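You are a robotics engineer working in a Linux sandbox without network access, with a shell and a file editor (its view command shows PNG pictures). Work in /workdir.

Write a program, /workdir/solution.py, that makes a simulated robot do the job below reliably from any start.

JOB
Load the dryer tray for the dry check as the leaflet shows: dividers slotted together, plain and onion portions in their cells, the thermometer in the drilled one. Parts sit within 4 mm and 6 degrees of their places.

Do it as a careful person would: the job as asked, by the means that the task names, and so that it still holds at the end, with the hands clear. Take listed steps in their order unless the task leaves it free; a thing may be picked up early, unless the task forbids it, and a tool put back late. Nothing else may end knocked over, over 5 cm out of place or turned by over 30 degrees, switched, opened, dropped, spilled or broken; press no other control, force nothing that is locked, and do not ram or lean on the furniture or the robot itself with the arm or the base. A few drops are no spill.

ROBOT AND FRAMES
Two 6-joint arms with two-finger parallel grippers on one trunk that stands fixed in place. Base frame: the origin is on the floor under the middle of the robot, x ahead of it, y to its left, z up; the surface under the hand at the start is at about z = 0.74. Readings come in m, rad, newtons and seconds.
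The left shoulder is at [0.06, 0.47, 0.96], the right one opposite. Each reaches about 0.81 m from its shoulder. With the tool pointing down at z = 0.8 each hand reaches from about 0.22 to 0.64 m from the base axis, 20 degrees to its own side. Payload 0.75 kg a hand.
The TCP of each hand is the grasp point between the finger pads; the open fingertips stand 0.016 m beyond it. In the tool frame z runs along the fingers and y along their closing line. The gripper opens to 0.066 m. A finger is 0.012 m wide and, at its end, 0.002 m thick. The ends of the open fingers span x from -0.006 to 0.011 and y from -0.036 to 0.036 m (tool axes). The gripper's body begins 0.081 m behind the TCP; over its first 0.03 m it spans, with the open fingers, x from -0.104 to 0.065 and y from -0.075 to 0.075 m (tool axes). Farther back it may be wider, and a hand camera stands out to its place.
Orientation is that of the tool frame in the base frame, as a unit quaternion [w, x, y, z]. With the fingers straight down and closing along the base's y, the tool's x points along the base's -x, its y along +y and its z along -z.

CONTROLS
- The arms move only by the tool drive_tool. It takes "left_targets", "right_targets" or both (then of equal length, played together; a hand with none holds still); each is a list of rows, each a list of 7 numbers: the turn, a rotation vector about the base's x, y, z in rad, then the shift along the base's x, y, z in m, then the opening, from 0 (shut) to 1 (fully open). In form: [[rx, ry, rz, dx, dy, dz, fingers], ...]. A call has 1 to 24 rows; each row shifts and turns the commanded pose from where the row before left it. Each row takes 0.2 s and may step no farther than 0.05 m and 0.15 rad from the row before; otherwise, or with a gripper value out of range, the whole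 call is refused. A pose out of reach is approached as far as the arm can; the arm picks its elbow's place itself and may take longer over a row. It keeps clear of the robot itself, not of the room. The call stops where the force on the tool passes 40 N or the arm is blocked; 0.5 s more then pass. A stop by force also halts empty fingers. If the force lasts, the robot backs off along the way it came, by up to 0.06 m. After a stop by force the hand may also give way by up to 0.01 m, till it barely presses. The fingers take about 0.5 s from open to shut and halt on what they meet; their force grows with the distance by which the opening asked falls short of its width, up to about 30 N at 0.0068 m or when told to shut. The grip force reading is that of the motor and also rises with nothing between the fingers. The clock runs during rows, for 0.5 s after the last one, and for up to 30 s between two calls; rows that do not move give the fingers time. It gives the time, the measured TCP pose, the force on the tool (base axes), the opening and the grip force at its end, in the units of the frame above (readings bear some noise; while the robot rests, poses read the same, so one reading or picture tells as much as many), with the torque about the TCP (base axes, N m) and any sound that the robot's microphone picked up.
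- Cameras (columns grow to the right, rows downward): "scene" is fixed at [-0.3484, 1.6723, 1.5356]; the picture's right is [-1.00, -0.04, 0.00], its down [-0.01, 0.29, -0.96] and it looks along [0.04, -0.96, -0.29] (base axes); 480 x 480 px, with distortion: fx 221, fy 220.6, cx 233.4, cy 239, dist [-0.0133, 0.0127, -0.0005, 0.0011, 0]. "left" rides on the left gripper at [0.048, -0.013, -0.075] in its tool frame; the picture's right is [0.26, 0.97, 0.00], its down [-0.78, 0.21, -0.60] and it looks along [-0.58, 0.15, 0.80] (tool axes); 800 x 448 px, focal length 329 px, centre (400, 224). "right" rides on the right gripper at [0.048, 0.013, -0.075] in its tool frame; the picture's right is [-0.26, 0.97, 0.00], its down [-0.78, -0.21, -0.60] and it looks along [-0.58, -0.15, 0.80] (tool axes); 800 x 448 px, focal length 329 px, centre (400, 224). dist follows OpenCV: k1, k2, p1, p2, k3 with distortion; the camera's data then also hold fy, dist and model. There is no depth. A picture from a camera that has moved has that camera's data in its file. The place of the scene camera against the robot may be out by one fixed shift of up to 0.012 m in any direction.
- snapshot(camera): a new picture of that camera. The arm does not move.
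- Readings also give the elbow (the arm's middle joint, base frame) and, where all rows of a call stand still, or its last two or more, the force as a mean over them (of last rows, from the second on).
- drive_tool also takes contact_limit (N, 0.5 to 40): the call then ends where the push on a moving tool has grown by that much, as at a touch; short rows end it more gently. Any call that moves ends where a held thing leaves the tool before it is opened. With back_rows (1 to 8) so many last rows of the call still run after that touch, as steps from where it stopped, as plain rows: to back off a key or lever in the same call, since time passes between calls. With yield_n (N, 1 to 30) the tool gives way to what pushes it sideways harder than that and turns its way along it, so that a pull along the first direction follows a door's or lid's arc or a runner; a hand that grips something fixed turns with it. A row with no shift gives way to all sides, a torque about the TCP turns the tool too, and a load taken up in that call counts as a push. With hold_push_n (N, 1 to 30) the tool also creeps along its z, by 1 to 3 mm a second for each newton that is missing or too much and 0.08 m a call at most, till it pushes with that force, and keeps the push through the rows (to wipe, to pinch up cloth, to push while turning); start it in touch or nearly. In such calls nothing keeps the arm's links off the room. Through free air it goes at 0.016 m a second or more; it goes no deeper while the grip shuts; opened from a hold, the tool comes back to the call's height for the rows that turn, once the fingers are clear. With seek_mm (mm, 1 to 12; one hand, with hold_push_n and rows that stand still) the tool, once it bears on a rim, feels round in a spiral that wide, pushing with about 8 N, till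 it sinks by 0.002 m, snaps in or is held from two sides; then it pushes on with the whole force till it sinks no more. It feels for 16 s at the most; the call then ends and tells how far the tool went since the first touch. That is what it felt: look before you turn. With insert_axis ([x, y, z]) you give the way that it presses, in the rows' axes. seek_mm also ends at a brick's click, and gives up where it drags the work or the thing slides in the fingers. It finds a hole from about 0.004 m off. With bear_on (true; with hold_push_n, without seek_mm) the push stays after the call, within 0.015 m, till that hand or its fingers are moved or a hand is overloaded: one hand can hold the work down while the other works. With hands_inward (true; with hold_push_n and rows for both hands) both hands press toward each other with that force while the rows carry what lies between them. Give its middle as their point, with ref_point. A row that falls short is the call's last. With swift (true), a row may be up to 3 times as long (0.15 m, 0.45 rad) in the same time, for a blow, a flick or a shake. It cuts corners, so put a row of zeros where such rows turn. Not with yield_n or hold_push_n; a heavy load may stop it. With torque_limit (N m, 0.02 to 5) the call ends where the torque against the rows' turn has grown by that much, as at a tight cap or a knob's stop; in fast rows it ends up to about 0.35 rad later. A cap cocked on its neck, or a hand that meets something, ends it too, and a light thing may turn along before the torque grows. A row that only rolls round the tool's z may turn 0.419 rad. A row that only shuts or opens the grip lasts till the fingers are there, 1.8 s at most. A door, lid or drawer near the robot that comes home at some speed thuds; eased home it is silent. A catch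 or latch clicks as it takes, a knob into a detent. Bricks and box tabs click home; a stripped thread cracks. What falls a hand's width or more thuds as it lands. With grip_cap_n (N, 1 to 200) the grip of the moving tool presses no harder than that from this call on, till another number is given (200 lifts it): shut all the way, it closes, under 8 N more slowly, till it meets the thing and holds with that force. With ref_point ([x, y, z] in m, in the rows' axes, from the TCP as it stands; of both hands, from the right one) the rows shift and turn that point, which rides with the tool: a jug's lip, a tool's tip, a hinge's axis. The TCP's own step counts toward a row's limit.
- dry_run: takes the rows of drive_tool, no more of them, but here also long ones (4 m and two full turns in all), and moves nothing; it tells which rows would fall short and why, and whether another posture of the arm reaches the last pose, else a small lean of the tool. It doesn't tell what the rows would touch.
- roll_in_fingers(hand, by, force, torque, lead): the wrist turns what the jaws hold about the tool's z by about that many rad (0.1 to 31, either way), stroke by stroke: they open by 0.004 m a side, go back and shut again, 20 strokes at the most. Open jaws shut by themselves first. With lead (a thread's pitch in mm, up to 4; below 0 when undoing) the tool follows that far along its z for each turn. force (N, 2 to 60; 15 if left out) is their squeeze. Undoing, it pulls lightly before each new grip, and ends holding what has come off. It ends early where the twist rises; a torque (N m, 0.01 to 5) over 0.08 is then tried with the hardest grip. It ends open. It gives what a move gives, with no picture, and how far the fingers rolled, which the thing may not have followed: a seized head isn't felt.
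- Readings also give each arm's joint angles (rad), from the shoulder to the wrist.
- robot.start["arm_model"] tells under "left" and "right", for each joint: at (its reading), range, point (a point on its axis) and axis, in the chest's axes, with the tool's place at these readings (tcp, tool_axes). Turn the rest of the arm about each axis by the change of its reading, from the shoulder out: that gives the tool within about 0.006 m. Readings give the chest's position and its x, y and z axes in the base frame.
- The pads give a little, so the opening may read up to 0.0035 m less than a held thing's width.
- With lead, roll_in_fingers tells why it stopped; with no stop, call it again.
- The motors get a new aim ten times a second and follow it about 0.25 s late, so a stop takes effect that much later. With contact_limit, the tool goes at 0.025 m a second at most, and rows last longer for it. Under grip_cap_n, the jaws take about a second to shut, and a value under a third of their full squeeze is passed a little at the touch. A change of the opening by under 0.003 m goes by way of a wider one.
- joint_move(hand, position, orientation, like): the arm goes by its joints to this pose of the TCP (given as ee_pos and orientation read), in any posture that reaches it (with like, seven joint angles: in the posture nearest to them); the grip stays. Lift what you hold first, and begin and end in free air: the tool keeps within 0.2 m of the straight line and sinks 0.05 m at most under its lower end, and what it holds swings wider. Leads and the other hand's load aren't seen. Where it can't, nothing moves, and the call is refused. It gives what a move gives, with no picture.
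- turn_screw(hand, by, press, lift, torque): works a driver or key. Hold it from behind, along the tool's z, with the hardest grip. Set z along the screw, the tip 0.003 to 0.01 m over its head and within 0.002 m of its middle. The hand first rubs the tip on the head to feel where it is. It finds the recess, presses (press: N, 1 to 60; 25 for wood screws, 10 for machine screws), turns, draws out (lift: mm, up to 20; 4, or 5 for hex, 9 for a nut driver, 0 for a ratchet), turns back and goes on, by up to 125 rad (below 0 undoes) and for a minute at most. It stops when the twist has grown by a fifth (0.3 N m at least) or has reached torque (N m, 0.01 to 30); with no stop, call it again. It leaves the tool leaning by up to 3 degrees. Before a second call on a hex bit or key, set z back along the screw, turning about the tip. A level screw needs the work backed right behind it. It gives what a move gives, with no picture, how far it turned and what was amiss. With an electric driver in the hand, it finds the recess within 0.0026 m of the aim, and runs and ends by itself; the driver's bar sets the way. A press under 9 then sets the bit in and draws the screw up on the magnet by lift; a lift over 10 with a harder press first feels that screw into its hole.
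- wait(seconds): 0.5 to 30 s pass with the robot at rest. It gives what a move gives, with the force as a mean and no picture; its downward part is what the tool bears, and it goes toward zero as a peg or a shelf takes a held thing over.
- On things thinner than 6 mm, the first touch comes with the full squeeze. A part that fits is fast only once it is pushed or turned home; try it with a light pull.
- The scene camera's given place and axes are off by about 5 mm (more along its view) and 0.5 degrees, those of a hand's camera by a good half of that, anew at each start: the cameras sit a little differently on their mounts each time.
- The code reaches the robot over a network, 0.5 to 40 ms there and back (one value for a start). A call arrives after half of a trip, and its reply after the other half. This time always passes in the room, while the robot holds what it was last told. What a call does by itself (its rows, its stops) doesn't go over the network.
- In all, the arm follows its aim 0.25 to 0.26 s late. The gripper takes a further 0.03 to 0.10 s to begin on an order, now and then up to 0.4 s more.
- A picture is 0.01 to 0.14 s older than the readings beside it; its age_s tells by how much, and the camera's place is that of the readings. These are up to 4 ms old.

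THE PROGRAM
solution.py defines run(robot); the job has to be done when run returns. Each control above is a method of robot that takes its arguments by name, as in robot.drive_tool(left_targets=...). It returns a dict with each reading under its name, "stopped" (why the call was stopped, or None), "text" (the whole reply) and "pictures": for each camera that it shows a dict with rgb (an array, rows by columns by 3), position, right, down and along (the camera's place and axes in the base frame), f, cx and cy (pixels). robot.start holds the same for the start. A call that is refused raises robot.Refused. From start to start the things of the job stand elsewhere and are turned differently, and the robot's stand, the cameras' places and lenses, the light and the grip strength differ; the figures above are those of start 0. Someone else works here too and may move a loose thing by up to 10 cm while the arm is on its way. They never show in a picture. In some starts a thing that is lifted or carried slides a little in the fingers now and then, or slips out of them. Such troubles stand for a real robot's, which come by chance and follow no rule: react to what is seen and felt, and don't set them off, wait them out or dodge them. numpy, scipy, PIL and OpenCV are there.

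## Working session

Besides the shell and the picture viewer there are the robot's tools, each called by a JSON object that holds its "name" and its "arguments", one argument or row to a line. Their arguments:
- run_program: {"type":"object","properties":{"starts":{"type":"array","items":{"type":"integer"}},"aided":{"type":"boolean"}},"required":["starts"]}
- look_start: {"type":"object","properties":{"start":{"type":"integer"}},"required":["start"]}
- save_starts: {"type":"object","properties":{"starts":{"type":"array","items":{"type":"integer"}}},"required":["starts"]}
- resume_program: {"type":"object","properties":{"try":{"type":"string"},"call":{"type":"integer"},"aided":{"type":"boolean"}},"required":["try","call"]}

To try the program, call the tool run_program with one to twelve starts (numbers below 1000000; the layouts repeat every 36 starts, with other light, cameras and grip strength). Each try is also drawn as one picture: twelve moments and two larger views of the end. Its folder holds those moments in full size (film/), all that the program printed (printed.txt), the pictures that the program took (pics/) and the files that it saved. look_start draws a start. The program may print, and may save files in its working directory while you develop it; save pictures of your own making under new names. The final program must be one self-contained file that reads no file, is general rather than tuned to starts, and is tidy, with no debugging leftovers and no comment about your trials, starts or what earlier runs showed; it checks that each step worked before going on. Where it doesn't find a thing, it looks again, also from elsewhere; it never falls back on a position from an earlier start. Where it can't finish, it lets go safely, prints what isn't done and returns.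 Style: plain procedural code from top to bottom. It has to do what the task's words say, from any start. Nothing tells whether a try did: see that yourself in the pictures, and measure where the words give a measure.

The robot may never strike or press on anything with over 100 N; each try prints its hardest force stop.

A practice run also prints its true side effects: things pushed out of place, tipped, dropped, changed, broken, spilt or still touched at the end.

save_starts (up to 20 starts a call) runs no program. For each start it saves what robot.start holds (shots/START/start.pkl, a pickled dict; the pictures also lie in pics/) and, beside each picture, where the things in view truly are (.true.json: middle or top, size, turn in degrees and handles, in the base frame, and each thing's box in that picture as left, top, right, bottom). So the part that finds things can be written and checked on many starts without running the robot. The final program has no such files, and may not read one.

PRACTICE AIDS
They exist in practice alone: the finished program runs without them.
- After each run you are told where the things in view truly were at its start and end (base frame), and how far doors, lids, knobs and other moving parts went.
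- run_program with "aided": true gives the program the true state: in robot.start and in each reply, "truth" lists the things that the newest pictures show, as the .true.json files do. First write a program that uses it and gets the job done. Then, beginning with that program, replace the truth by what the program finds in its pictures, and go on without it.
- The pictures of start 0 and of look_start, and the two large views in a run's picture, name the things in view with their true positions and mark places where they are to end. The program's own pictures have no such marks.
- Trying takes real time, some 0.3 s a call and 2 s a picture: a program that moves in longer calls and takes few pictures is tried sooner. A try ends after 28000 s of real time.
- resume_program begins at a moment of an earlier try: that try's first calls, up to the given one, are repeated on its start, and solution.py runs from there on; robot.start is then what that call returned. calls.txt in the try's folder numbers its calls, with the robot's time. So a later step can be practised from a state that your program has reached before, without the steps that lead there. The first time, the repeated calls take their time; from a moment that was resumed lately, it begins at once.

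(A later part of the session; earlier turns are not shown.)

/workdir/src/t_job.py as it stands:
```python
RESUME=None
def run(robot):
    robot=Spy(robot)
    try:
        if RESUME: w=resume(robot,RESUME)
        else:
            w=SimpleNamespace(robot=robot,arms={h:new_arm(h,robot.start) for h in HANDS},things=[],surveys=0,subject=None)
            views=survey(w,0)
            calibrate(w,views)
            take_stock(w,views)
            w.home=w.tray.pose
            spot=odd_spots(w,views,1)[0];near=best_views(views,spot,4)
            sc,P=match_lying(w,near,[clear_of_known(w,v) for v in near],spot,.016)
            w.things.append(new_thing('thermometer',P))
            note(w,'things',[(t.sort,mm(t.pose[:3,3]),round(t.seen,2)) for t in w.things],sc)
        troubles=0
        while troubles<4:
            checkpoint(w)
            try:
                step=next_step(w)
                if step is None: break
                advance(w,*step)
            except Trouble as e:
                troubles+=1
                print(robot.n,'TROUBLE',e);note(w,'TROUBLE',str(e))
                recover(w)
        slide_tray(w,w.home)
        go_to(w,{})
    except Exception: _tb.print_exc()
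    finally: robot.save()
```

View /workdir/v/m.png

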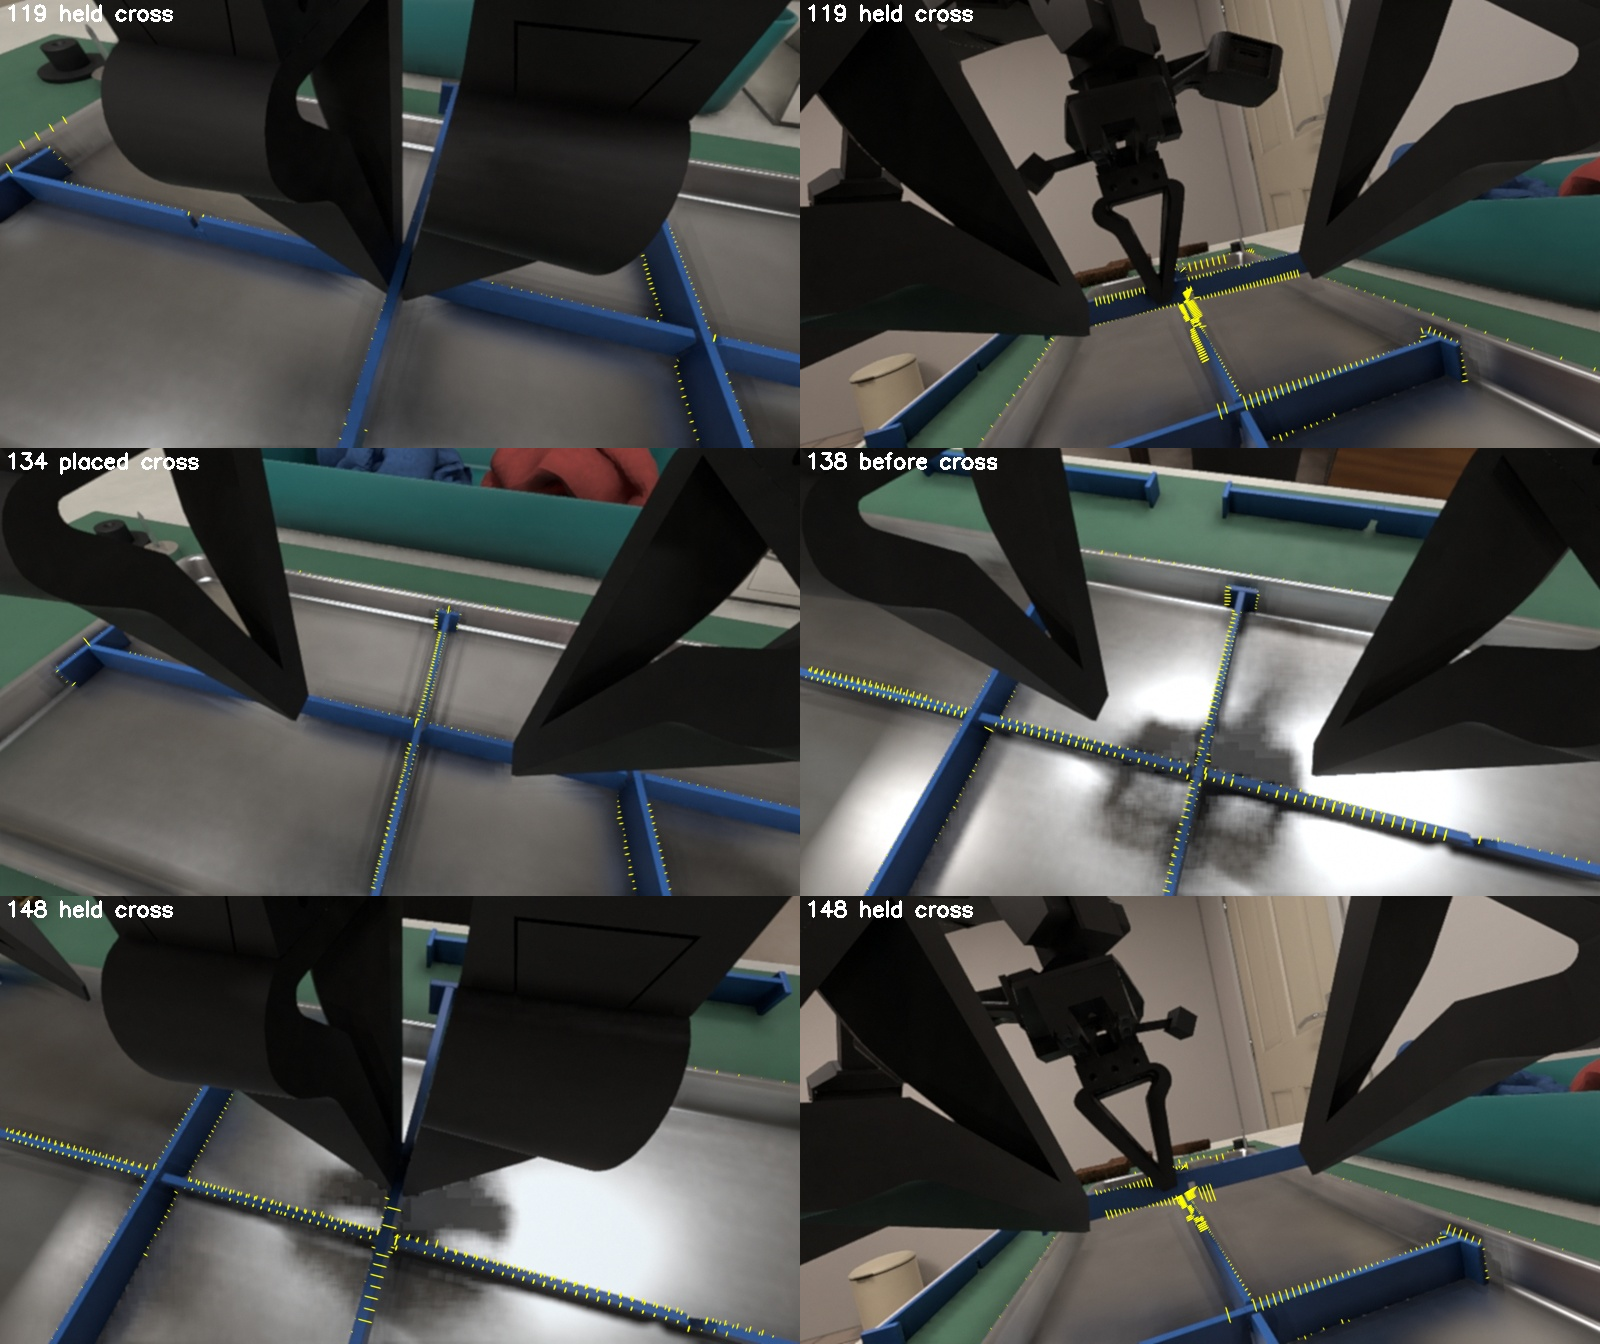

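```bash
cd /workdir && ls && cat build.sh && wc -l src/* t_job.py && cat src/a_base.py src/b_arm.py
```

```text
all2.sh
an1.py
an2.py
an3.py
build.sh
col1.py
exp1.py
exp2.py
fg1.py
fg2.py
fg3.py
fg4.py
fit1.py
fit2.py
fit7.txt
fr1.py
fr2.py
fr3.py
fr4.py
fr5.py
geo.py
j1.py
j2.py
k2.py
kin.py
lib0.py
mm.py
mont.py
o1.py
o10.py
o11.py
o12.py
o2.py
o3.py
o4.py
o5.py
o6.py
o7.py
o8.py
o9.py
off.py
ov.py
pics
plot.py
runs
shots
solution.py
src
start0
tab.py
tab2.py
tab3.py
v
vis0.py
#!/bin/sh
# build.sh test_file : library parts + dev harness + test
cd /workdir/src && cat $(ls [a-s]_*.py ef_*.py | sort) z_dev.py "$@" > ../solution.py && python -c "import ast;ast.parse(open('/workdir/solution.py').read())"
   73 src/a_base.py
  210 src/b_arm.py
  100 src/c_things.py
  253 src/d_see.py
  118 src/e_find.py
  127 src/ef_thermo.py
  142 src/f_plan.py
  124 src/g_look.py
  155 src/h_handle.py
  145 src/k_job.py
   25 src/t_div.py
   30 src/t_job.py
    7 src/t_leaf.py
   25 src/t_m2.py
   18 src/t_m3.py
   23 src/t_motion.py
   12 src/t_survey.py
   57 src/z_dev.py
 1644 totalwc: t_job.py: No such file or directory
```

```bash
cd /workdir && cat src/c_things.py src/d_see.py
```

```text
# ------------------------------------------------------------------ the things

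TABLE_TOP, BOARD_TOP, TRAY_FLOOR = 0.740, 0.748, 0.751
NOTCHES, NOTCH = (0.15, 0.05, -0.05, -0.15), 0.005


def block(length, width, height, x=0.0, z=0.0, y=0.0):
    """A box as its lowest and highest corner."""
    half = np.array([length, width, height]) / 2
    return np.array([[x, y, z] - half, [x, y, z] + half])


def divider_blocks(length, foot, notches, notched_side):
    """A strip with a foot at each end and notches of half its height."""
    inner = length / 2 - 0.003
    cuts = [-inner] + [x + side * NOTCH / 2 for x in notches for side in (-1, 1)] + [inner]
    return ([block(2 * inner, 0.003, 0.008, z=-0.004 * notched_side)]
            + [block(b - a, 0.003, 0.008, (a + b) / 2, 0.004 * notched_side) for a, b in zip(cuts[::2], cuts[1::2])]
            + [block(0.003, foot, 0.016, end * (inner + 0.0015)) for end in (-1, 1)])


def kind(size, blocks, colour, ground=None, rounding=0.0, rough=0.0002, spacing=0.008, solids=None):
    """A kind of thing: the rounded blocks that make its outline, its colour, the colour behind its edges,
    their roughness, and the solids that it fills."""
    return SimpleNamespace(size=np.array(size), blocks=blocks, colour=colour, ground=ground, rounding=rounding,
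                           rough=rough, spacing=spacing, solids=np.array(blocks if solids is None else solids))


TRAY_SOLIDS = ([block(0.5, 0.19, 0.003, z=-0.009)] + [block(0.52, 0.006, 0.02, y=y) for y in (-0.0985, 0.0985)]
               + [block(0.006, 0.2, 0.02, x=x) for x in (-0.2565, 0.2565)])
KINDS = {
    "board": kind((0.9, 0.375, 0.008), [block(0.9, 0.375, 0.008)], "green", "grey", rough=0.0005),
    "tray": kind((0.52, 0.204, 0.021), [block(0.5168, 0.2006, 0.0001, z=0.0089)], "grey", "green", 0.0012, 0.0005,
                 solids=TRAY_SOLIDS),
    "long": kind((0.498, 0.04, 0.016), divider_blocks(0.498, 0.04, NOTCHES, 1), "blue", spacing=0.0035),
    "cross": kind((0.183, 0.016, 0.016), divider_blocks(0.183, 0.016, [0.0], -1), "blue", spacing=0.0025),
    "portion": kind((0.09, 0.058, 0.022), [block(0.0803, 0.0484, 0.015, z=0.0005)], "brown", None, 0.0038,
                    0.0008, 0.003, [block(0.088, 0.056, 0.022)]),
    "thermometer": kind((0.03, 0.03, 0.073), [], "steel", solids=[block(0.027, 0.027, 0.009),
                                                                  block(0.003, 0.003, 0.032, z=-0.0205)]),
    "stand": kind((0.044, 0.044, 0.026), [], "dark", solids=[block(0.04, 0.04, 0.006, z=-0.01), block(0.019, 0.019, 0.026)]),
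    "fingers": kind((0, 0, 0), [], "dark", rough=0.00005),
}
FINGER_EDGES = np.array([[[0.00884, -0.00069, 0.016], [0.01634, 0.01418, -0.02]],
                         [[0.00233, -0.00215, 0.016], [-0.01402, 0.00236, -0.03]]])
FINGER_HULLS = [[(0.0068, 0, 0.017), (0.0068, 0.002, 0.017), (-0.005, 0, 0.017), (0.021, 0.021, -0.038),
                 (0.018, 0, -0.038), (-0.02, 0.001, -0.06), (-0.02, 0.026, -0.06)],
                [(x, y, z) for x, z in ((0.015, -0.035), (0.027, -0.047), (0.03, -0.06), (0, -0.07))
                 for y in (0.001, 0.023)]]
CORNERS = np.array(list(itertools.product((-0.5, 0.5), repeat=3)))


def new_thing(name, pose, hand=None):
    """A thing's pose is in the base frame or, while a hand holds it, in that hand's tool frame."""
    return SimpleNamespace(name=name, sort=name, kind=KINDS[name], pose=pose, hand=hand, in_tray=False,
                           shown=0, seen=0.0, ends_seen=0.0, sighting=0.0)


def surroundings(w):
    """The bin and the leaflet that stand behind the board, as boxes with their poses."""
    board = flat(*w.board.pose[:2, 3], TABLE_TOP, yaw_of(w.board.pose) % np.pi - np.pi / 2)
    return [(board, block(0.3, 0.44, 0.16, x=0.38, y=0.07)), (board, block(0.24, 0.36, 0.28, x=0.38, y=0.07)),
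            (board, block(0.3, 0.48, 0.7, x=0.37, y=-0.39))]


def move_to(w, thing, pose):
    """Note a thing's new pose; the tray takes its contents along."""
    if thing.name == "tray":
        for other in w.things:
            if other.in_tray:
                other.pose = pose @ inverse(thing.pose) @ other.pose
    thing.pose = pose


def where(w, thing):
    return thing.pose if thing.hand is None else tool_pose(w.arms[thing.hand]) @ thing.pose


def over_tray(w, x, y):
    return (np.abs(place_of(inverse(w.tray.pose), (x, y, 0))[:2]) < w.tray.kind.size[:2] / 2).all()


def resting(w, name, x, y, yaw):
    """The pose of a thing that lies in the tray, on the board, on the table or aslant across the board's edge."""
    size, board = KINDS[name].size, w.board.pose
    if over_tray(w, x, y):
        return flat(x, y, TRAY_FLOOR + size[2] / 2, yaw)
    beyond = np.abs(place_of(inverse(board), (x, y, 0))[:2]) - w.board.kind.size[:2] / 2
    axis = int(beyond.argmax())
    outward = board[:3, axis] * np.sign(board[:2, axis] @ ((x, y) - board[:2, 3]))
    extent = np.abs(outward @ about(2, yaw)[:3, :2]) @ size[:2] / 2
    if beyond[axis] <= 0:
        return flat(x, y, BOARD_TOP + size[2] / 2, yaw)
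    if beyond[axis] >= extent:
        return flat(x, y, TABLE_TOP + size[2] / 2, yaw)
    slope = (BOARD_TOP - TABLE_TOP) / (beyond[axis] + extent)
    return nudged(flat(x, y, TABLE_TOP + slope * extent + size[2] / 2, yaw),
                  np.r_[0, 0, 0, np.cross(UP, outward) * min(slope, 0.25)])


# ------------------------------------------------------------------ pictures

def ramp(value, zero, one):
    return np.clip((value - zero) / (one - zero), 0, 1)


def white_balance(pictures):
    """Gains that give the green board its known colour."""
    pixels = np.vstack([rgb[::4, ::4].reshape(-1, 3) for rgb in pictures]) + 4.0
    tints = np.log(pixels[:, [0, 2]] / pixels[:, [1]])
    centre = np.array([-0.38, -0.16])
    for radius in (0.2, 0.15, 0.1, 0.1):
        board = (np.linalg.norm(tints - centre, axis=1) < radius) & (pixels[:, 1] > 50)
        centre = np.median(tints[board], axis=0)
    red, blue = np.exp([-0.36, -0.12] - centre)
    return np.float32([red, 1, blue]) * np.float32(104 / np.median(pixels[board, 1]))


def colour_maps(rgb, gains):
    """How surely each pixel has each of the colours that matter here, from 0 to 255."""
    smooth = (cv2.GaussianBlur(np.float32(rgb), (0, 0), 0.7) + 4) * gains
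    red, blue = np.log(smooth[..., 0] / smooth[..., 1]), np.log(smooth[..., 2] / smooth[..., 1])
    bright, plain = smooth.max(axis=2), ramp(np.hypot(red, blue), 0.22, 0.12)
    maps = {"blue": ramp(blue, 0.14, 0.32) * ramp(red, -0.05, -0.25),
            "green": ramp(red, -0.1, -0.24) * ramp(blue, 0.04, -0.04) * ramp(red, -0.85, -0.65) * ramp(bright, 18, 28),
            "brown": ramp(red, 0.0, 0.1) * ramp(red - blue, 0.22, 0.38),
            "grey": plain * ramp(bright, 55, 75),
            "dark": ramp(bright, 68, 52)}
    return {name: np.uint8(255 * value) for name, value in maps.items()}


def pixels_of(arm, camera, points):
    """Where points of the base frame lie in the picture, and their depths."""
    local = place_of(inverse(camera), points)
    return arm.centre + arm.focal * local[:, :2] / np.maximum(local[:, 2:], 1e-3), local[:, 2]


def sample(image, pixels):
    grid = np.float32(pixels.reshape(len(pixels), -1, 2))
    values = cv2.remap(image, grid, None, cv2.INTER_LINEAR)
    return np.float32(values).reshape(pixels.shape[:-1] + image.shape[2:])


def look(w, hand):
    """Take a picture with a hand's camera, and note how the arms stood."""
    rgb = np.ascontiguousarray(w.robot.snapshot(camera=hand)["pictures"][hand]["rgb"])
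    return SimpleNamespace(arm=w.arms[hand], rgb=rgb, colours=None, width=w.arms[hand].width,
                           q={name: arm.q for name, arm in w.arms.items()},
                           slack={name: np.zeros(6) for name in HANDS})


def colours_of(view):
    if view.colours is None:
        view.colours = colour_maps(view.rgb, view.arm.gains)
    return view.colours


def tool_in(view, arm):
    return nudged(tool_pose(arm, view.q[arm.name]), view.slack[arm.name])


def camera_in(view):
    return tool_in(view, view.arm) @ view.arm.mount


def pose_in(w, view, thing):
    return thing.pose if thing.hand is None else tool_in(view, w.arms[thing.hand]) @ thing.pose


def clear_of_fingers(view):
    """A mask of the pixels that the hand's own fingers leave free."""
    mask = np.full(view.rgb.shape[:2], 255, np.uint8)
    for hull, side in itertools.product(FINGER_HULLS, (-1, 1)):
        points = (np.array(hull) + (0, view.width / 2, 0)) * (1, side, 1)
        pixels = np.int32(np.clip(pixels_of(view.arm, view.arm.mount, points)[0], -3000, 3000))
        cv2.fillConvexPoly(mask, cv2.convexHull(pixels), 0)
    return cv2.erode(mask, np.ones((9, 9), np.uint8), borderType=cv2.BORDER_CONSTANT, borderValue=0)


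# ------------------------------------------------------------------ fitting outlines to pictures

def block_outline(corners, eye, spacing):
    """Points on a box's outline as seen from the eye, each with its outward and its lengthwise direction."""
    rows, facing = [np.zeros((0, 9))], np.array([eye < corners[0], eye > corners[1]])
    for along, a, b in itertools.product(range(3), (0, 1), (0, 1)):
        i, j = (along + 1) % 3, (along + 2) % 3
        if facing[a, i] != facing[b, j]:
            count = max(1, int((corners[1, along] - corners[0, along]) / spacing))
            edge = np.zeros((count, 9))
            edge[:, along] = np.linspace(*corners[:, along], 2 * count + 1)[1::2]
            edge[:, [i, j, 3 + i, 3 + j, 6 + along]] = corners[a, i], corners[b, j], 2 * a - 1, 2 * b - 1, 1
            rows.append(edge)
    return np.vstack(rows)


def finger_outline(width):
    rows = []
    for side, (edge, front) in itertools.product((-1, 1), zip(FINGER_EDGES, (1, -1))):
        tip, root = (edge + (0, width / 2, 0)) * (1, side, 1)
        rows += [np.r_[tip + part * (root - tip), front, 0, 0, unit(root - tip)] for part in np.linspace(0.2, 1, 25)]
    return np.array(rows)


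def hidden_by(thing, pose, eye, points, alike):
    """Which sight lines meet the thing before the points or, if it is coloured alike, anywhere."""
    start = place_of(inverse(pose), eye)
    rays = place_of(inverse(pose), points) - start
    cuts = (thing.kind.solids[:, :, None] - start) / np.where(np.abs(rays) < 1e-9, 1e-9, rays)
    enter, leave = cuts.min(axis=1).max(axis=2), cuts.max(axis=1).min(axis=2)
    return ((enter < leave) & (leave > 0) & ((enter < 1) | alike)).any(axis=0)


def find_edges(view, inside, outside, pixels, normals, reach):
    """Search across the expected outline for the change of colour. Returns its offsets and how clear it is."""
    steps = np.arange(-reach - 4, reach + 5)
    across = pixels[:, None] + steps[:, None] * normals[:, None]
    within, without = sample(inside, across), sample(outside, across)
    at = np.arange(4, len(steps) - 4)
    clarity = np.minimum((within[:, at - 1] + within[:, at - 2]) / 2,
                         (without[:, at + 2] + without[:, at + 3] + without[:, at + 4]) / 3) / 255
    clarity *= 1 - 0.4 * (steps[at] / reach) ** 2
    offsets = np.float64(steps[at][clarity.argmax(axis=1)])
    for _ in range(2):
        profile = sample(view.rgb, pixels[:, None] + (offsets[:, None] + np.linspace(-2.5, 2.5, 11))[..., None]
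                         * normals[:, None])
        ground = profile[:, -2:].mean(axis=1, keepdims=True)
        contrast = profile[:, :2].mean(axis=1, keepdims=True) - ground
        share = ((profile - ground) * contrast).sum(axis=2) / ((contrast**2).sum(axis=2) + 1e-6)
        offsets += (np.clip(share, 0, 1).sum(axis=1) - 5.5) / 2
    return offsets, clarity.max(axis=1)


def measure(w, view, thing, free_pixels, doubt):
    """Compare a thing's expected outline with a picture, searching as far as `doubt` metres from it."""
    arm, camera, pose, shape = view.arm, camera_in(view), pose_in(w, view, thing), thing.kind
    eye = camera[:3, 3]
    if thing.name == "fingers":
        outline = finger_outline(view.width)
    else:
        outline = np.vstack([block_outline(b, place_of(inverse(pose), eye), shape.spacing) for b in shape.blocks])
    points = place_of(pose, outline[:, :3])
    planes = unit(np.cross(points - eye, outline[:, 6:] @ pose[:3, :3].T))
    planes *= np.sign((planes * (outline[:, 3:6] @ pose[:3, :3].T)).sum(axis=1))[:, None]
    points += shape.rounding * planes
    pixels, depths = pixels_of(arm, camera, points)
    keep = (depths > 0.03) & (depths < 0.6) & (np.abs(pixels - arm.centre) < arm.centre - 5).all(axis=1)
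    if thing.name != "fingers" and keep.any():
        keep[keep] = sample(free_pixels, pixels[keep]) > 250
        beside = points + planes * 3 * depths[:, None] / arm.focal
        for other in w.things:
            if keep.any() and other.name != "board":
                keep[keep] = ~hidden_by(other, pose_in(w, view, other), eye, beside[keep],
                                        other.kind.colour == shape.colour != "grey")
    if keep.sum() < 3:
        return None
    points, pixels, depths, planes = points[keep], pixels[keep], depths[keep], planes[keep]
    slant = planes @ camera[:3, :2]
    scale = depths * np.linalg.norm(slant, axis=1) / arm.focal
    colours = colours_of(view)
    outside = colours[shape.ground] if shape.ground else 255 - colours[shape.colour]
    reach = int(np.clip(doubt / np.median(scale), 3, 45))
    offsets, clarity = find_edges(view, colours[shape.colour], outside, pixels, unit(slant), reach)
    return SimpleNamespace(view=view, thing=thing, clear=clarity > 0.4, gaps=offsets * scale,
                           slopes=np.c_[planes, np.cross(points, planes)], ends=np.abs(planes @ pose[:3, 0]) > 0.4,
                           noise=np.hypot(np.hypot(0.4 * scale, shape.rough), (reach - 3) * scale / 5),
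                           pixels=pixels, normals=unit(slant), scale=scale)  # dev


def twists(pose, axes=None):
    """Shifts and turns about a pose's origin, along the given axes, as twists about the base's origin."""
    axes = np.eye(3) if axes is None else axes
    return np.block([[axes, np.cross(pose[:3, 3], axes.T).T], [np.zeros((3, 3)), axes]])


def arm_twists(view, arm):
    """How the tool moves with the arm's joint offsets and with its base."""
    _, axes, points = chain(arm.side, arm.base, view.q[arm.name] + arm.offsets)
    return np.hstack([np.c_[np.cross(points, axes), axes].T, twists(arm.base)])


ARM_DOUBT = np.r_[0.02, 0.02, 0.02, 0.05, 0.02, 0.03, [0.003] * 3, [0.012] * 3, [0.0025] * 3, [0.003] * 3]
VIEW_DOUBT = np.array([0.0005] * 3 + [0.0018] * 3)


def gap_slopes(w, found, columns, size):
    """How a measured outline moves against its camera with each unknown."""
    view, thing, result = found.view, found.thing, np.zeros((6, size))
    for hand, sign in ((view.arm.name, -1), (thing.hand, 1)):
        if hand is not None:
            result[:, columns[id(view), hand]] += sign * twists(tool_in(view, w.arms[hand]))
            if hand in columns:
                result[:, columns[hand][:12]] += sign * arm_twists(view, w.arms[hand])
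    if view.arm.name in columns:
        result[:, columns[view.arm.name][12:]] -= twists(camera_in(view), tool_in(view, view.arm)[:3, :3])
    if thing.in_tray and id(w.tray) in columns:
        result[:, columns[id(w.tray)]] += twists(w.tray.pose)
    if id(thing) in columns:
        axes = None if thing.hand is None else tool_in(view, w.arms[thing.hand])[:3, :3]
        result[:, columns[id(thing)]] += twists(pose_in(w, view, thing), axes)
    return result


def fit(w, views, loose, fixed=(), doubts=(0.008, 0.005, 0.003, 0.001, 0.001), calibrate=False):
    """Move the loose things, given as (thing, doubt of its pose), till their outlines match the pictures.

    Each picture's camera pose gives a little, held by the fixed things; with `calibrate`, so do the arms'
    offsets, bases and camera mounts. Each thing's `shown` becomes the number of its outline's points in view,
    `seen` the share of them that match, and `ends_seen` that share at its ends.
    """
    starts = [thing.pose for thing, _ in loose]
    things = [thing for thing, _ in loose] + list(fixed)
    arms = list(w.arms.values()) if calibrate else []
    slacks = list(itertools.product(views, HANDS))
    priors = ([(id(thing), doubt) for thing, doubt in loose] + [(arm.name, ARM_DOUBT) for arm in arms]
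              + [((id(view), hand), VIEW_DOUBT) for view, hand in slacks])
    ends = np.cumsum([len(doubt) for _, doubt in priors])
    columns = {key: np.arange(end - len(doubt), end) for (key, doubt), end in zip(priors, ends)}
    stiffness = 1 / np.concatenate([doubt for _, doubt in priors]) ** 2
    for doubt in doubts:
        masks = [clear_of_fingers(view) for view in views]
        measured = [measure(w, view, thing, mask, doubt) for view, mask in zip(views, masks) for thing in things
                    if thing.name != "fingers" or thing.hand == view.arm.name]
        measured = [found for found in measured if found is not None]
        slopes = [gap_slopes(w, found, columns, ends[-1]) for found in measured]
        strain = np.concatenate([step_between(start, thing.pose) for start, (thing, _) in zip(starts, loose)]
                                + [np.r_[arm.offsets, step_between(arm.given_base, arm.base),
                                         step_between(arm.given_mount, arm.mount)] for arm in arms]
                                + [view.slack[hand] for view, hand in slacks])
        change = np.zeros(ends[-1])
        for _ in range(4):
            information, pull = np.diag(stiffness), -stiffness * strain
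            for found, slope in zip(measured, slopes):
                misses = (found.gaps - found.slopes @ (slope @ change)) / found.noise
                weights = found.clear / (1 + (misses / 2) ** 2) ** 2 / found.noise**2 / max(3, found.clear.sum() / 12)
                information += slope.T @ ((found.slopes.T * weights) @ found.slopes) @ slope
                pull += slope.T @ (found.slopes.T @ (weights * found.gaps))
            change = np.linalg.solve(information, pull)
        for thing, _ in loose:
            move_to(w, thing, nudged(thing.pose, change[columns[id(thing)]]))
        for arm in arms:
            offsets, base, mount = change[columns[arm.name]].reshape(3, 6)
            arm.offsets, arm.base, arm.mount = arm.offsets + offsets, nudged(arm.base, base), nudged(arm.mount, mount)
        for view, hand in slacks:
            view.slack[hand] = view.slack[hand] + change[columns[id(view), hand]]
    for thing in things:
        own = [(found.clear & (np.abs(found.gaps) < 2.5 * found.noise), found.ends)
               for found in measured if found.thing is thing]
        matches, ends = np.hstack([np.zeros((2, 0), bool), *own])
        thing.shown, thing.seen = len(matches), matches.sum() / (5 + len(matches))
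        thing.ends_seen = (matches & ends).sum() / (2 + ends.sum())
    w.measured = measured  # dev
```

```bash
cd /workdir && cat src/a_base.py src/b_arm.py
```

```text
"""Load the dryer tray: dividers, portions and thermometer, in the leaflet's order."""
import itertools
from types import SimpleNamespace

import cv2
import numpy as np
from scipy.spatial.transform import Rotation

HANDS = ("left", "right")
UP = np.array([0.0, 0.0, 1.0])


class Trouble(Exception):
    """A step has failed."""


# ------------------------------------------------------------------ geometry

def turn(vector):
    return Rotation.from_rotvec(vector).as_matrix()


def turn_of(matrix):
    return Rotation.from_matrix(matrix).as_rotvec()


def frame(rotation, position):
    pose = np.eye(4)
    pose[:3, :3], pose[:3, 3] = rotation, position
    return pose


def shift(x=0.0, y=0.0, z=0.0):
    return frame(np.eye(3), (x, y, z))


def about(axis, angle):
    """A turn about the x (0), y (1) or z (2) axis, as a pose."""
    pose, i, j = np.eye(4), (axis + 1) % 3, (axis + 2) % 3
    pose[i, i] = pose[j, j] = np.cos(angle)
    pose[j, i], pose[i, j] = np.sin(angle), -np.sin(angle)
    return pose


def flat(x, y, z, yaw):
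    return shift(x, y, z) @ about(2, yaw)


def yaw_of(pose):
    return np.arctan2(pose[1, 0], pose[0, 0])


def inverse(pose):
    return frame(pose[:3, :3].T, -pose[:3, :3].T @ pose[:3, 3])


def place_of(pose, points):
    return np.asarray(points) @ pose[:3, :3].T + pose[:3, 3]


def nudged(pose, step):
    """The pose after a shift and a turn about its own origin, both in outer axes."""
    return frame(turn(step[3:]) @ pose[:3, :3], pose[:3, 3] + step[:3])


def step_between(a, b):
    return np.r_[b[:3, 3] - a[:3, 3], turn_of(b[:3, :3] @ a[:3, :3].T)]


def unit(vector):
    return vector / np.linalg.norm(vector, axis=-1, keepdims=True)


# ------------------------------------------------------------------ the arms

SHOULDER = (0.06, 0.47, 0.96)
ELBOW_OFFSET, UPPER_ARM, FOREARM, HAND_LENGTH = 0.0595, 0.3, 0.3, 0.2
JOINT_LOW = np.array([-2.0, -1.0, 0.5, -2.2, 0.25, -2.95])
JOINT_HIGH = np.array([2.0, 1.19, 2.6, 2.2, 2.1, 2.95])
STIFFNESS = np.array([43.0, 133.0, 227.0, 25.0, 85.0, 14.0])
FULL_OPENING = 0.066


def new_arm(name, start):
    """An arm's state. Offsets, base and mount are refined from its camera's pictures."""
    side = 1 if name == "left" else -1
    arm = SimpleNamespace(name=name, side=side, offsets=np.zeros(6), fingers=1.0,
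                          base=shift(SHOULDER[0], side * SHOULDER[1], SHOULDER[2]),
                          play=np.zeros(6))
    arm.given_base = arm.base.copy()
    read_arm(arm, start)
    picture = start["pictures"][name]
    axes = np.array([picture["right"], picture["down"], picture["along"]]).T
    arm.mount = inverse(tool_pose(arm)) @ frame(turn(turn_of(axes)), picture["position"])
    arm.given_mount = arm.mount.copy()
    arm.focal, arm.centre = picture["f"], np.array([picture["cx"], picture["cy"]]) - 0.5
    return arm


def chain(side, base, q):
    """The tool's pose, and each joint's axis and a point on it."""
    pose, axes, points = base, [], []
    links = (None, None, shift(ELBOW_OFFSET, 0, UPPER_ARM), shift(0, 0, FOREARM), None, None)
    for angle, axis, link in zip(q, (2, 1, 1, 2, 1, 2), links):
        sign = -side if axis == 2 else 1
        pose = (pose if link is None else pose @ link) @ about(axis, sign * angle)
        axes.append(sign * pose[:3, axis])
        points.append(pose[:3, 3])
    return pose @ shift(0, 0, HAND_LENGTH), np.array(axes), np.array(points)


def tool_pose(arm, q=None):
    """Where the tool truly is at these joint readings."""
    return chain(arm.side, arm.base, (arm.q if q is None else q) + arm.offsets)[0]


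def joints_for(arm, poses):
    """The joint readings that put the tool at a pose (or at each of many), or as near as the arm stretches."""
    local = np.moveaxis(inverse(arm.base) @ poses, (-2, -1), (0, 1))
    x, y, z = local[:3, 3] - HAND_LENGTH * local[:3, 2]
    chord, out = np.hypot(ELBOW_OFFSET, UPPER_ARM), np.hypot(x, y)
    crank, heading = np.arctan2(ELBOW_OFFSET, UPPER_ARM), np.arctan2(y, x)
    bend = np.arccos(np.clip((out**2 + z**2 - chord**2 - FOREARM**2) / (2 * chord * FOREARM), -1, 1))
    shoulder = np.arctan2(out, z) - crank - np.arctan2(FOREARM * np.sin(bend), chord + FOREARM * np.cos(bend))
    pitch = shoulder + bend + crank
    ahead = np.cos(heading) * local[0] + np.sin(heading) * local[1]
    across = np.cos(heading) * local[1] - np.sin(heading) * local[0]
    under, along = np.cos(pitch) * ahead - np.sin(pitch) * local[2], np.sin(pitch) * ahead + np.cos(pitch) * local[2]
    return np.stack([-arm.side * heading, shoulder, bend + crank, -arm.side * np.arctan2(across[2], under[2]),
                     np.arccos(np.clip(along[2], -1, 1)), -arm.side * np.arctan2(along[1], -along[0])],
                    axis=-1) - arm.offsets


def joint_margin(arm, poses):
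    """How far the joints stay from their limits at a pose (or at each of many); below zero it is out of reach."""
    q = joints_for(arm, poses)
    return np.minimum(q - JOINT_LOW, JOINT_HIGH - q).min(axis=-1)


def read_arm(arm, reply):
    q = np.delete(reply[arm.name + "_joint angles"], 2)
    pose, axes, points = chain(arm.side, arm.given_base, q)
    levers = np.cross(axes, pose[:3, 3] - points).T
    miss = reply[arm.name + "_ee_pos"] - pose[:3, 3]
    arm.q = q + levers.T @ np.linalg.solve(levers @ levers.T + 0.05 * np.eye(3), miss)
    arm.width = reply[arm.name + "_grip_width"]
    arm.force = np.array(reply[arm.name + "_force"])
    arm.torques = np.r_[np.cross(axes[:3], points[4] - points[:3]) @ arm.force,
                        axes[3:] @ reply[arm.name + "_ft_torque"]]


def half_play(q):
    """Half of the stretch over which friction holds each joint while its command moves."""
    stretch = UPPER_ARM * np.sin(q[1] + 0.2) + FOREARM * np.sin(q[1] + q[2])
    return np.array([0.0028, 0.0085 + 0.023 * stretch, 0.0075, 0.002, 0.0033, 0.0038])


def sag(q):
    """How far the joints rest from their commands, friction apart."""
    return np.array([0, 0.018 + half_play(q)[1], -0.017, 0, 0.002, 0])


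def commands_along(arm, path):
    """Joint commands that make the joints follow the path: each reversal first takes up the play."""
    play, last = np.clip(arm.play, -1, 1), arm.q
    commands = [last + arm.play * half_play(last) - sag(last)]
    for q in path:
        moving = np.abs(q - last) > 0.0009
        play = np.where(moving, np.sign(q - last), play)
        if len(commands) == 1 and len(path) > 1 and np.abs(play - arm.play).max() > 0.5:
            commands.append(last + play * half_play(last) - sag(last))
        last = np.where(moving, q, last)
        commands.append(last + play * half_play(last) - sag(last))
    return commands, play


def rows_for(arm, commands, fingers):
    poses = [chain(arm.side, arm.given_base, q)[0] for q in commands]
    steps = [step_between(a, b) for a, b in zip(poses, poses[1:])]
    return [[*map(float, step[3:]), *map(float, step[:3]), float(fingers)] for step in steps]


def split_long(rows):
    """Cut rows that step too far into equal parts, for all hands alike."""
    count = max(map(len, rows.values()))
    rows = {hand: [[0.0] * 6 + r[0][6:]] * (count - len(r)) + r for hand, r in rows.items()}
    result = {hand: [] for hand in rows}
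    for i in range(count):
        parts = 1 + int(max(max(np.linalg.norm(r[i][:3]) / 0.149, np.linalg.norm(r[i][3:6]) / 0.049)
                            for r in rows.values()))
        for hand, r in rows.items():
            result[hand] += [[value / parts for value in r[i][:6]] + r[i][6:]] * parts
    return result


def drive(w, rows, **options):
    """Play rows of any number and read the arms. A call that is stopped is a trouble."""
    for first in range(0, max(map(len, rows.values())), 24):
        reply = w.robot.drive_tool(**{hand + "_targets": r[first:first + 24] for hand, r in rows.items()}, **options)
        for arm in w.arms.values():
            read_arm(arm, reply)
        if reply["stopped"]:
            for arm in (w.arms[hand] for hand in rows):
                arm.play = np.clip(([0, 0.8, 0.2, 0, 0, 0] - arm.torques) / STIFFNESS / half_play(arm.q), -1, 1)
            raise Trouble("a move was stopped: " + reply["stopped"])


def follow(w, paths, rest=1, touching=False):
    """Drive the hands along joint paths of equal length; what a touching hand falls short by stays as a push."""
    plans = {hand: commands_along(w.arms[hand], path) for hand, path in paths.items()}
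    drive(w, split_long({hand: rows_for(w.arms[hand], commands + commands[-1:] * rest, w.arms[hand].fingers)
                         for hand, (commands, _) in plans.items()}))
    for hand, (_, play) in plans.items():
        arm = w.arms[hand]
        short = paths[hand][-1] - arm.q
        blocked = touching & (np.abs(short) > 0.004)
        arm.play = play + blocked * short / half_play(arm.q)


def without_reversal(arm, q):
    """Joints near q that spare the shoulder a small reversal, whose play would spoil a fine move."""
    back = arm.q[1] - q[1]
    if not 0 < back * np.clip(arm.play[1], -1, 1) < 0.012:
        return q
    pose, axes, points = chain(arm.side, arm.base, q + arm.offsets)
    effect = (np.c_[np.cross(axes, pose[:3, 3] - points), axes] * [1, 1, 0.3, 0.1, 0.1, 0.1]).T
    others = np.linalg.lstsq(np.delete(effect, 1, axis=1), -back * effect[:, 1], rcond=None)[0]
    return q + np.insert(others, 1, back)


def line(w, goals, pace=0.03, rest=1, touching=False):
    """Move the tools in straight lines to their goals, by `pace` metres a row."""
    starts = {hand: tool_pose(w.arms[hand]) for hand in goals}
    steps = {hand: step_between(starts[hand], goal) for hand, goal in goals.items()}
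    count = 1 + int(max(max(np.linalg.norm(s[:3]), np.linalg.norm(s[3:]) / 4) for s in steps.values()) / pace)
    paths = {}
    for hand in goals:
        arm = w.arms[hand]
        path = joints_for(arm, np.array([nudged(starts[hand], steps[hand] * (i + 1) / count) for i in range(count)]))
        path = np.clip(np.unwrap([arm.q, *path], axis=0)[1:], JOINT_LOW - 0.1, JOINT_HIGH + [0.1, 0.02, 0.1, 0.1, 0.1, 0.1])
        paths[hand] = [without_reversal(arm, q) for q in path] if pace < 0.015 else path
    follow(w, paths, rest, touching)


def miss_of(w, goals):
    return max((goal[:3, 3] - tool_pose(w.arms[hand])[:3, 3] for hand, goal in goals.items()), key=np.linalg.norm)


def raised(goals, height):
    return {hand: shift(z=height) @ goal for hand, goal in goals.items()}


def settle(w, goals, tolerance=0.0008, touching=False):
    """Move to the goals slowly, and again while the tools stand beside them."""
    for _ in range(3):
        line(w, goals, 0.008, touching=touching)
        if np.abs(miss_of(w, goals)[:2]).max() < tolerance:
            break


def travel(w, goals, arch=0.04, pace=0.04):
    """Move the tools in arches through free air; the wrists turn as their joints allow."""
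    ends = {hand: joints_for(w.arms[hand], goal) for hand, goal in goals.items()}
    starts = {hand: tool_pose(w.arms[hand]) for hand in goals}
    count = 1 + int(max(max(np.linalg.norm(goals[hand][:3, 3] - starts[hand][:3, 3]),
                            np.abs(ends[hand] - w.arms[hand].q).max() / 3) for hand in goals) / pace)
    paths = {hand: [] for hand in goals}
    for (hand, goal), i in itertools.product(goals.items(), range(count)):
        arm, part = w.arms[hand], (i + 1) / count
        q = arm.q + part * (ends[hand] - arm.q)
        pose = tool_pose(arm, q)
        pose[:3, 3] = starts[hand][:3, 3] + part * (goal[:3, 3] - starts[hand][:3, 3])
        pose[2, 3] += min(arch, 0.02 * (i + 1), 0.02 * (count - 1 - i))
        paths[hand].append(joints_for(arm, pose) if joint_margin(arm, pose) > -0.02 else q)
    follow(w, paths, rest=2)


def set_fingers(w, hands, width):
    for hand in hands:
        w.arms[hand].fingers = min(width / FULL_OPENING, 1.0)
    drive(w, {hand: [[0.0] * 6 + [w.arms[hand].fingers]] for hand in hands})
```

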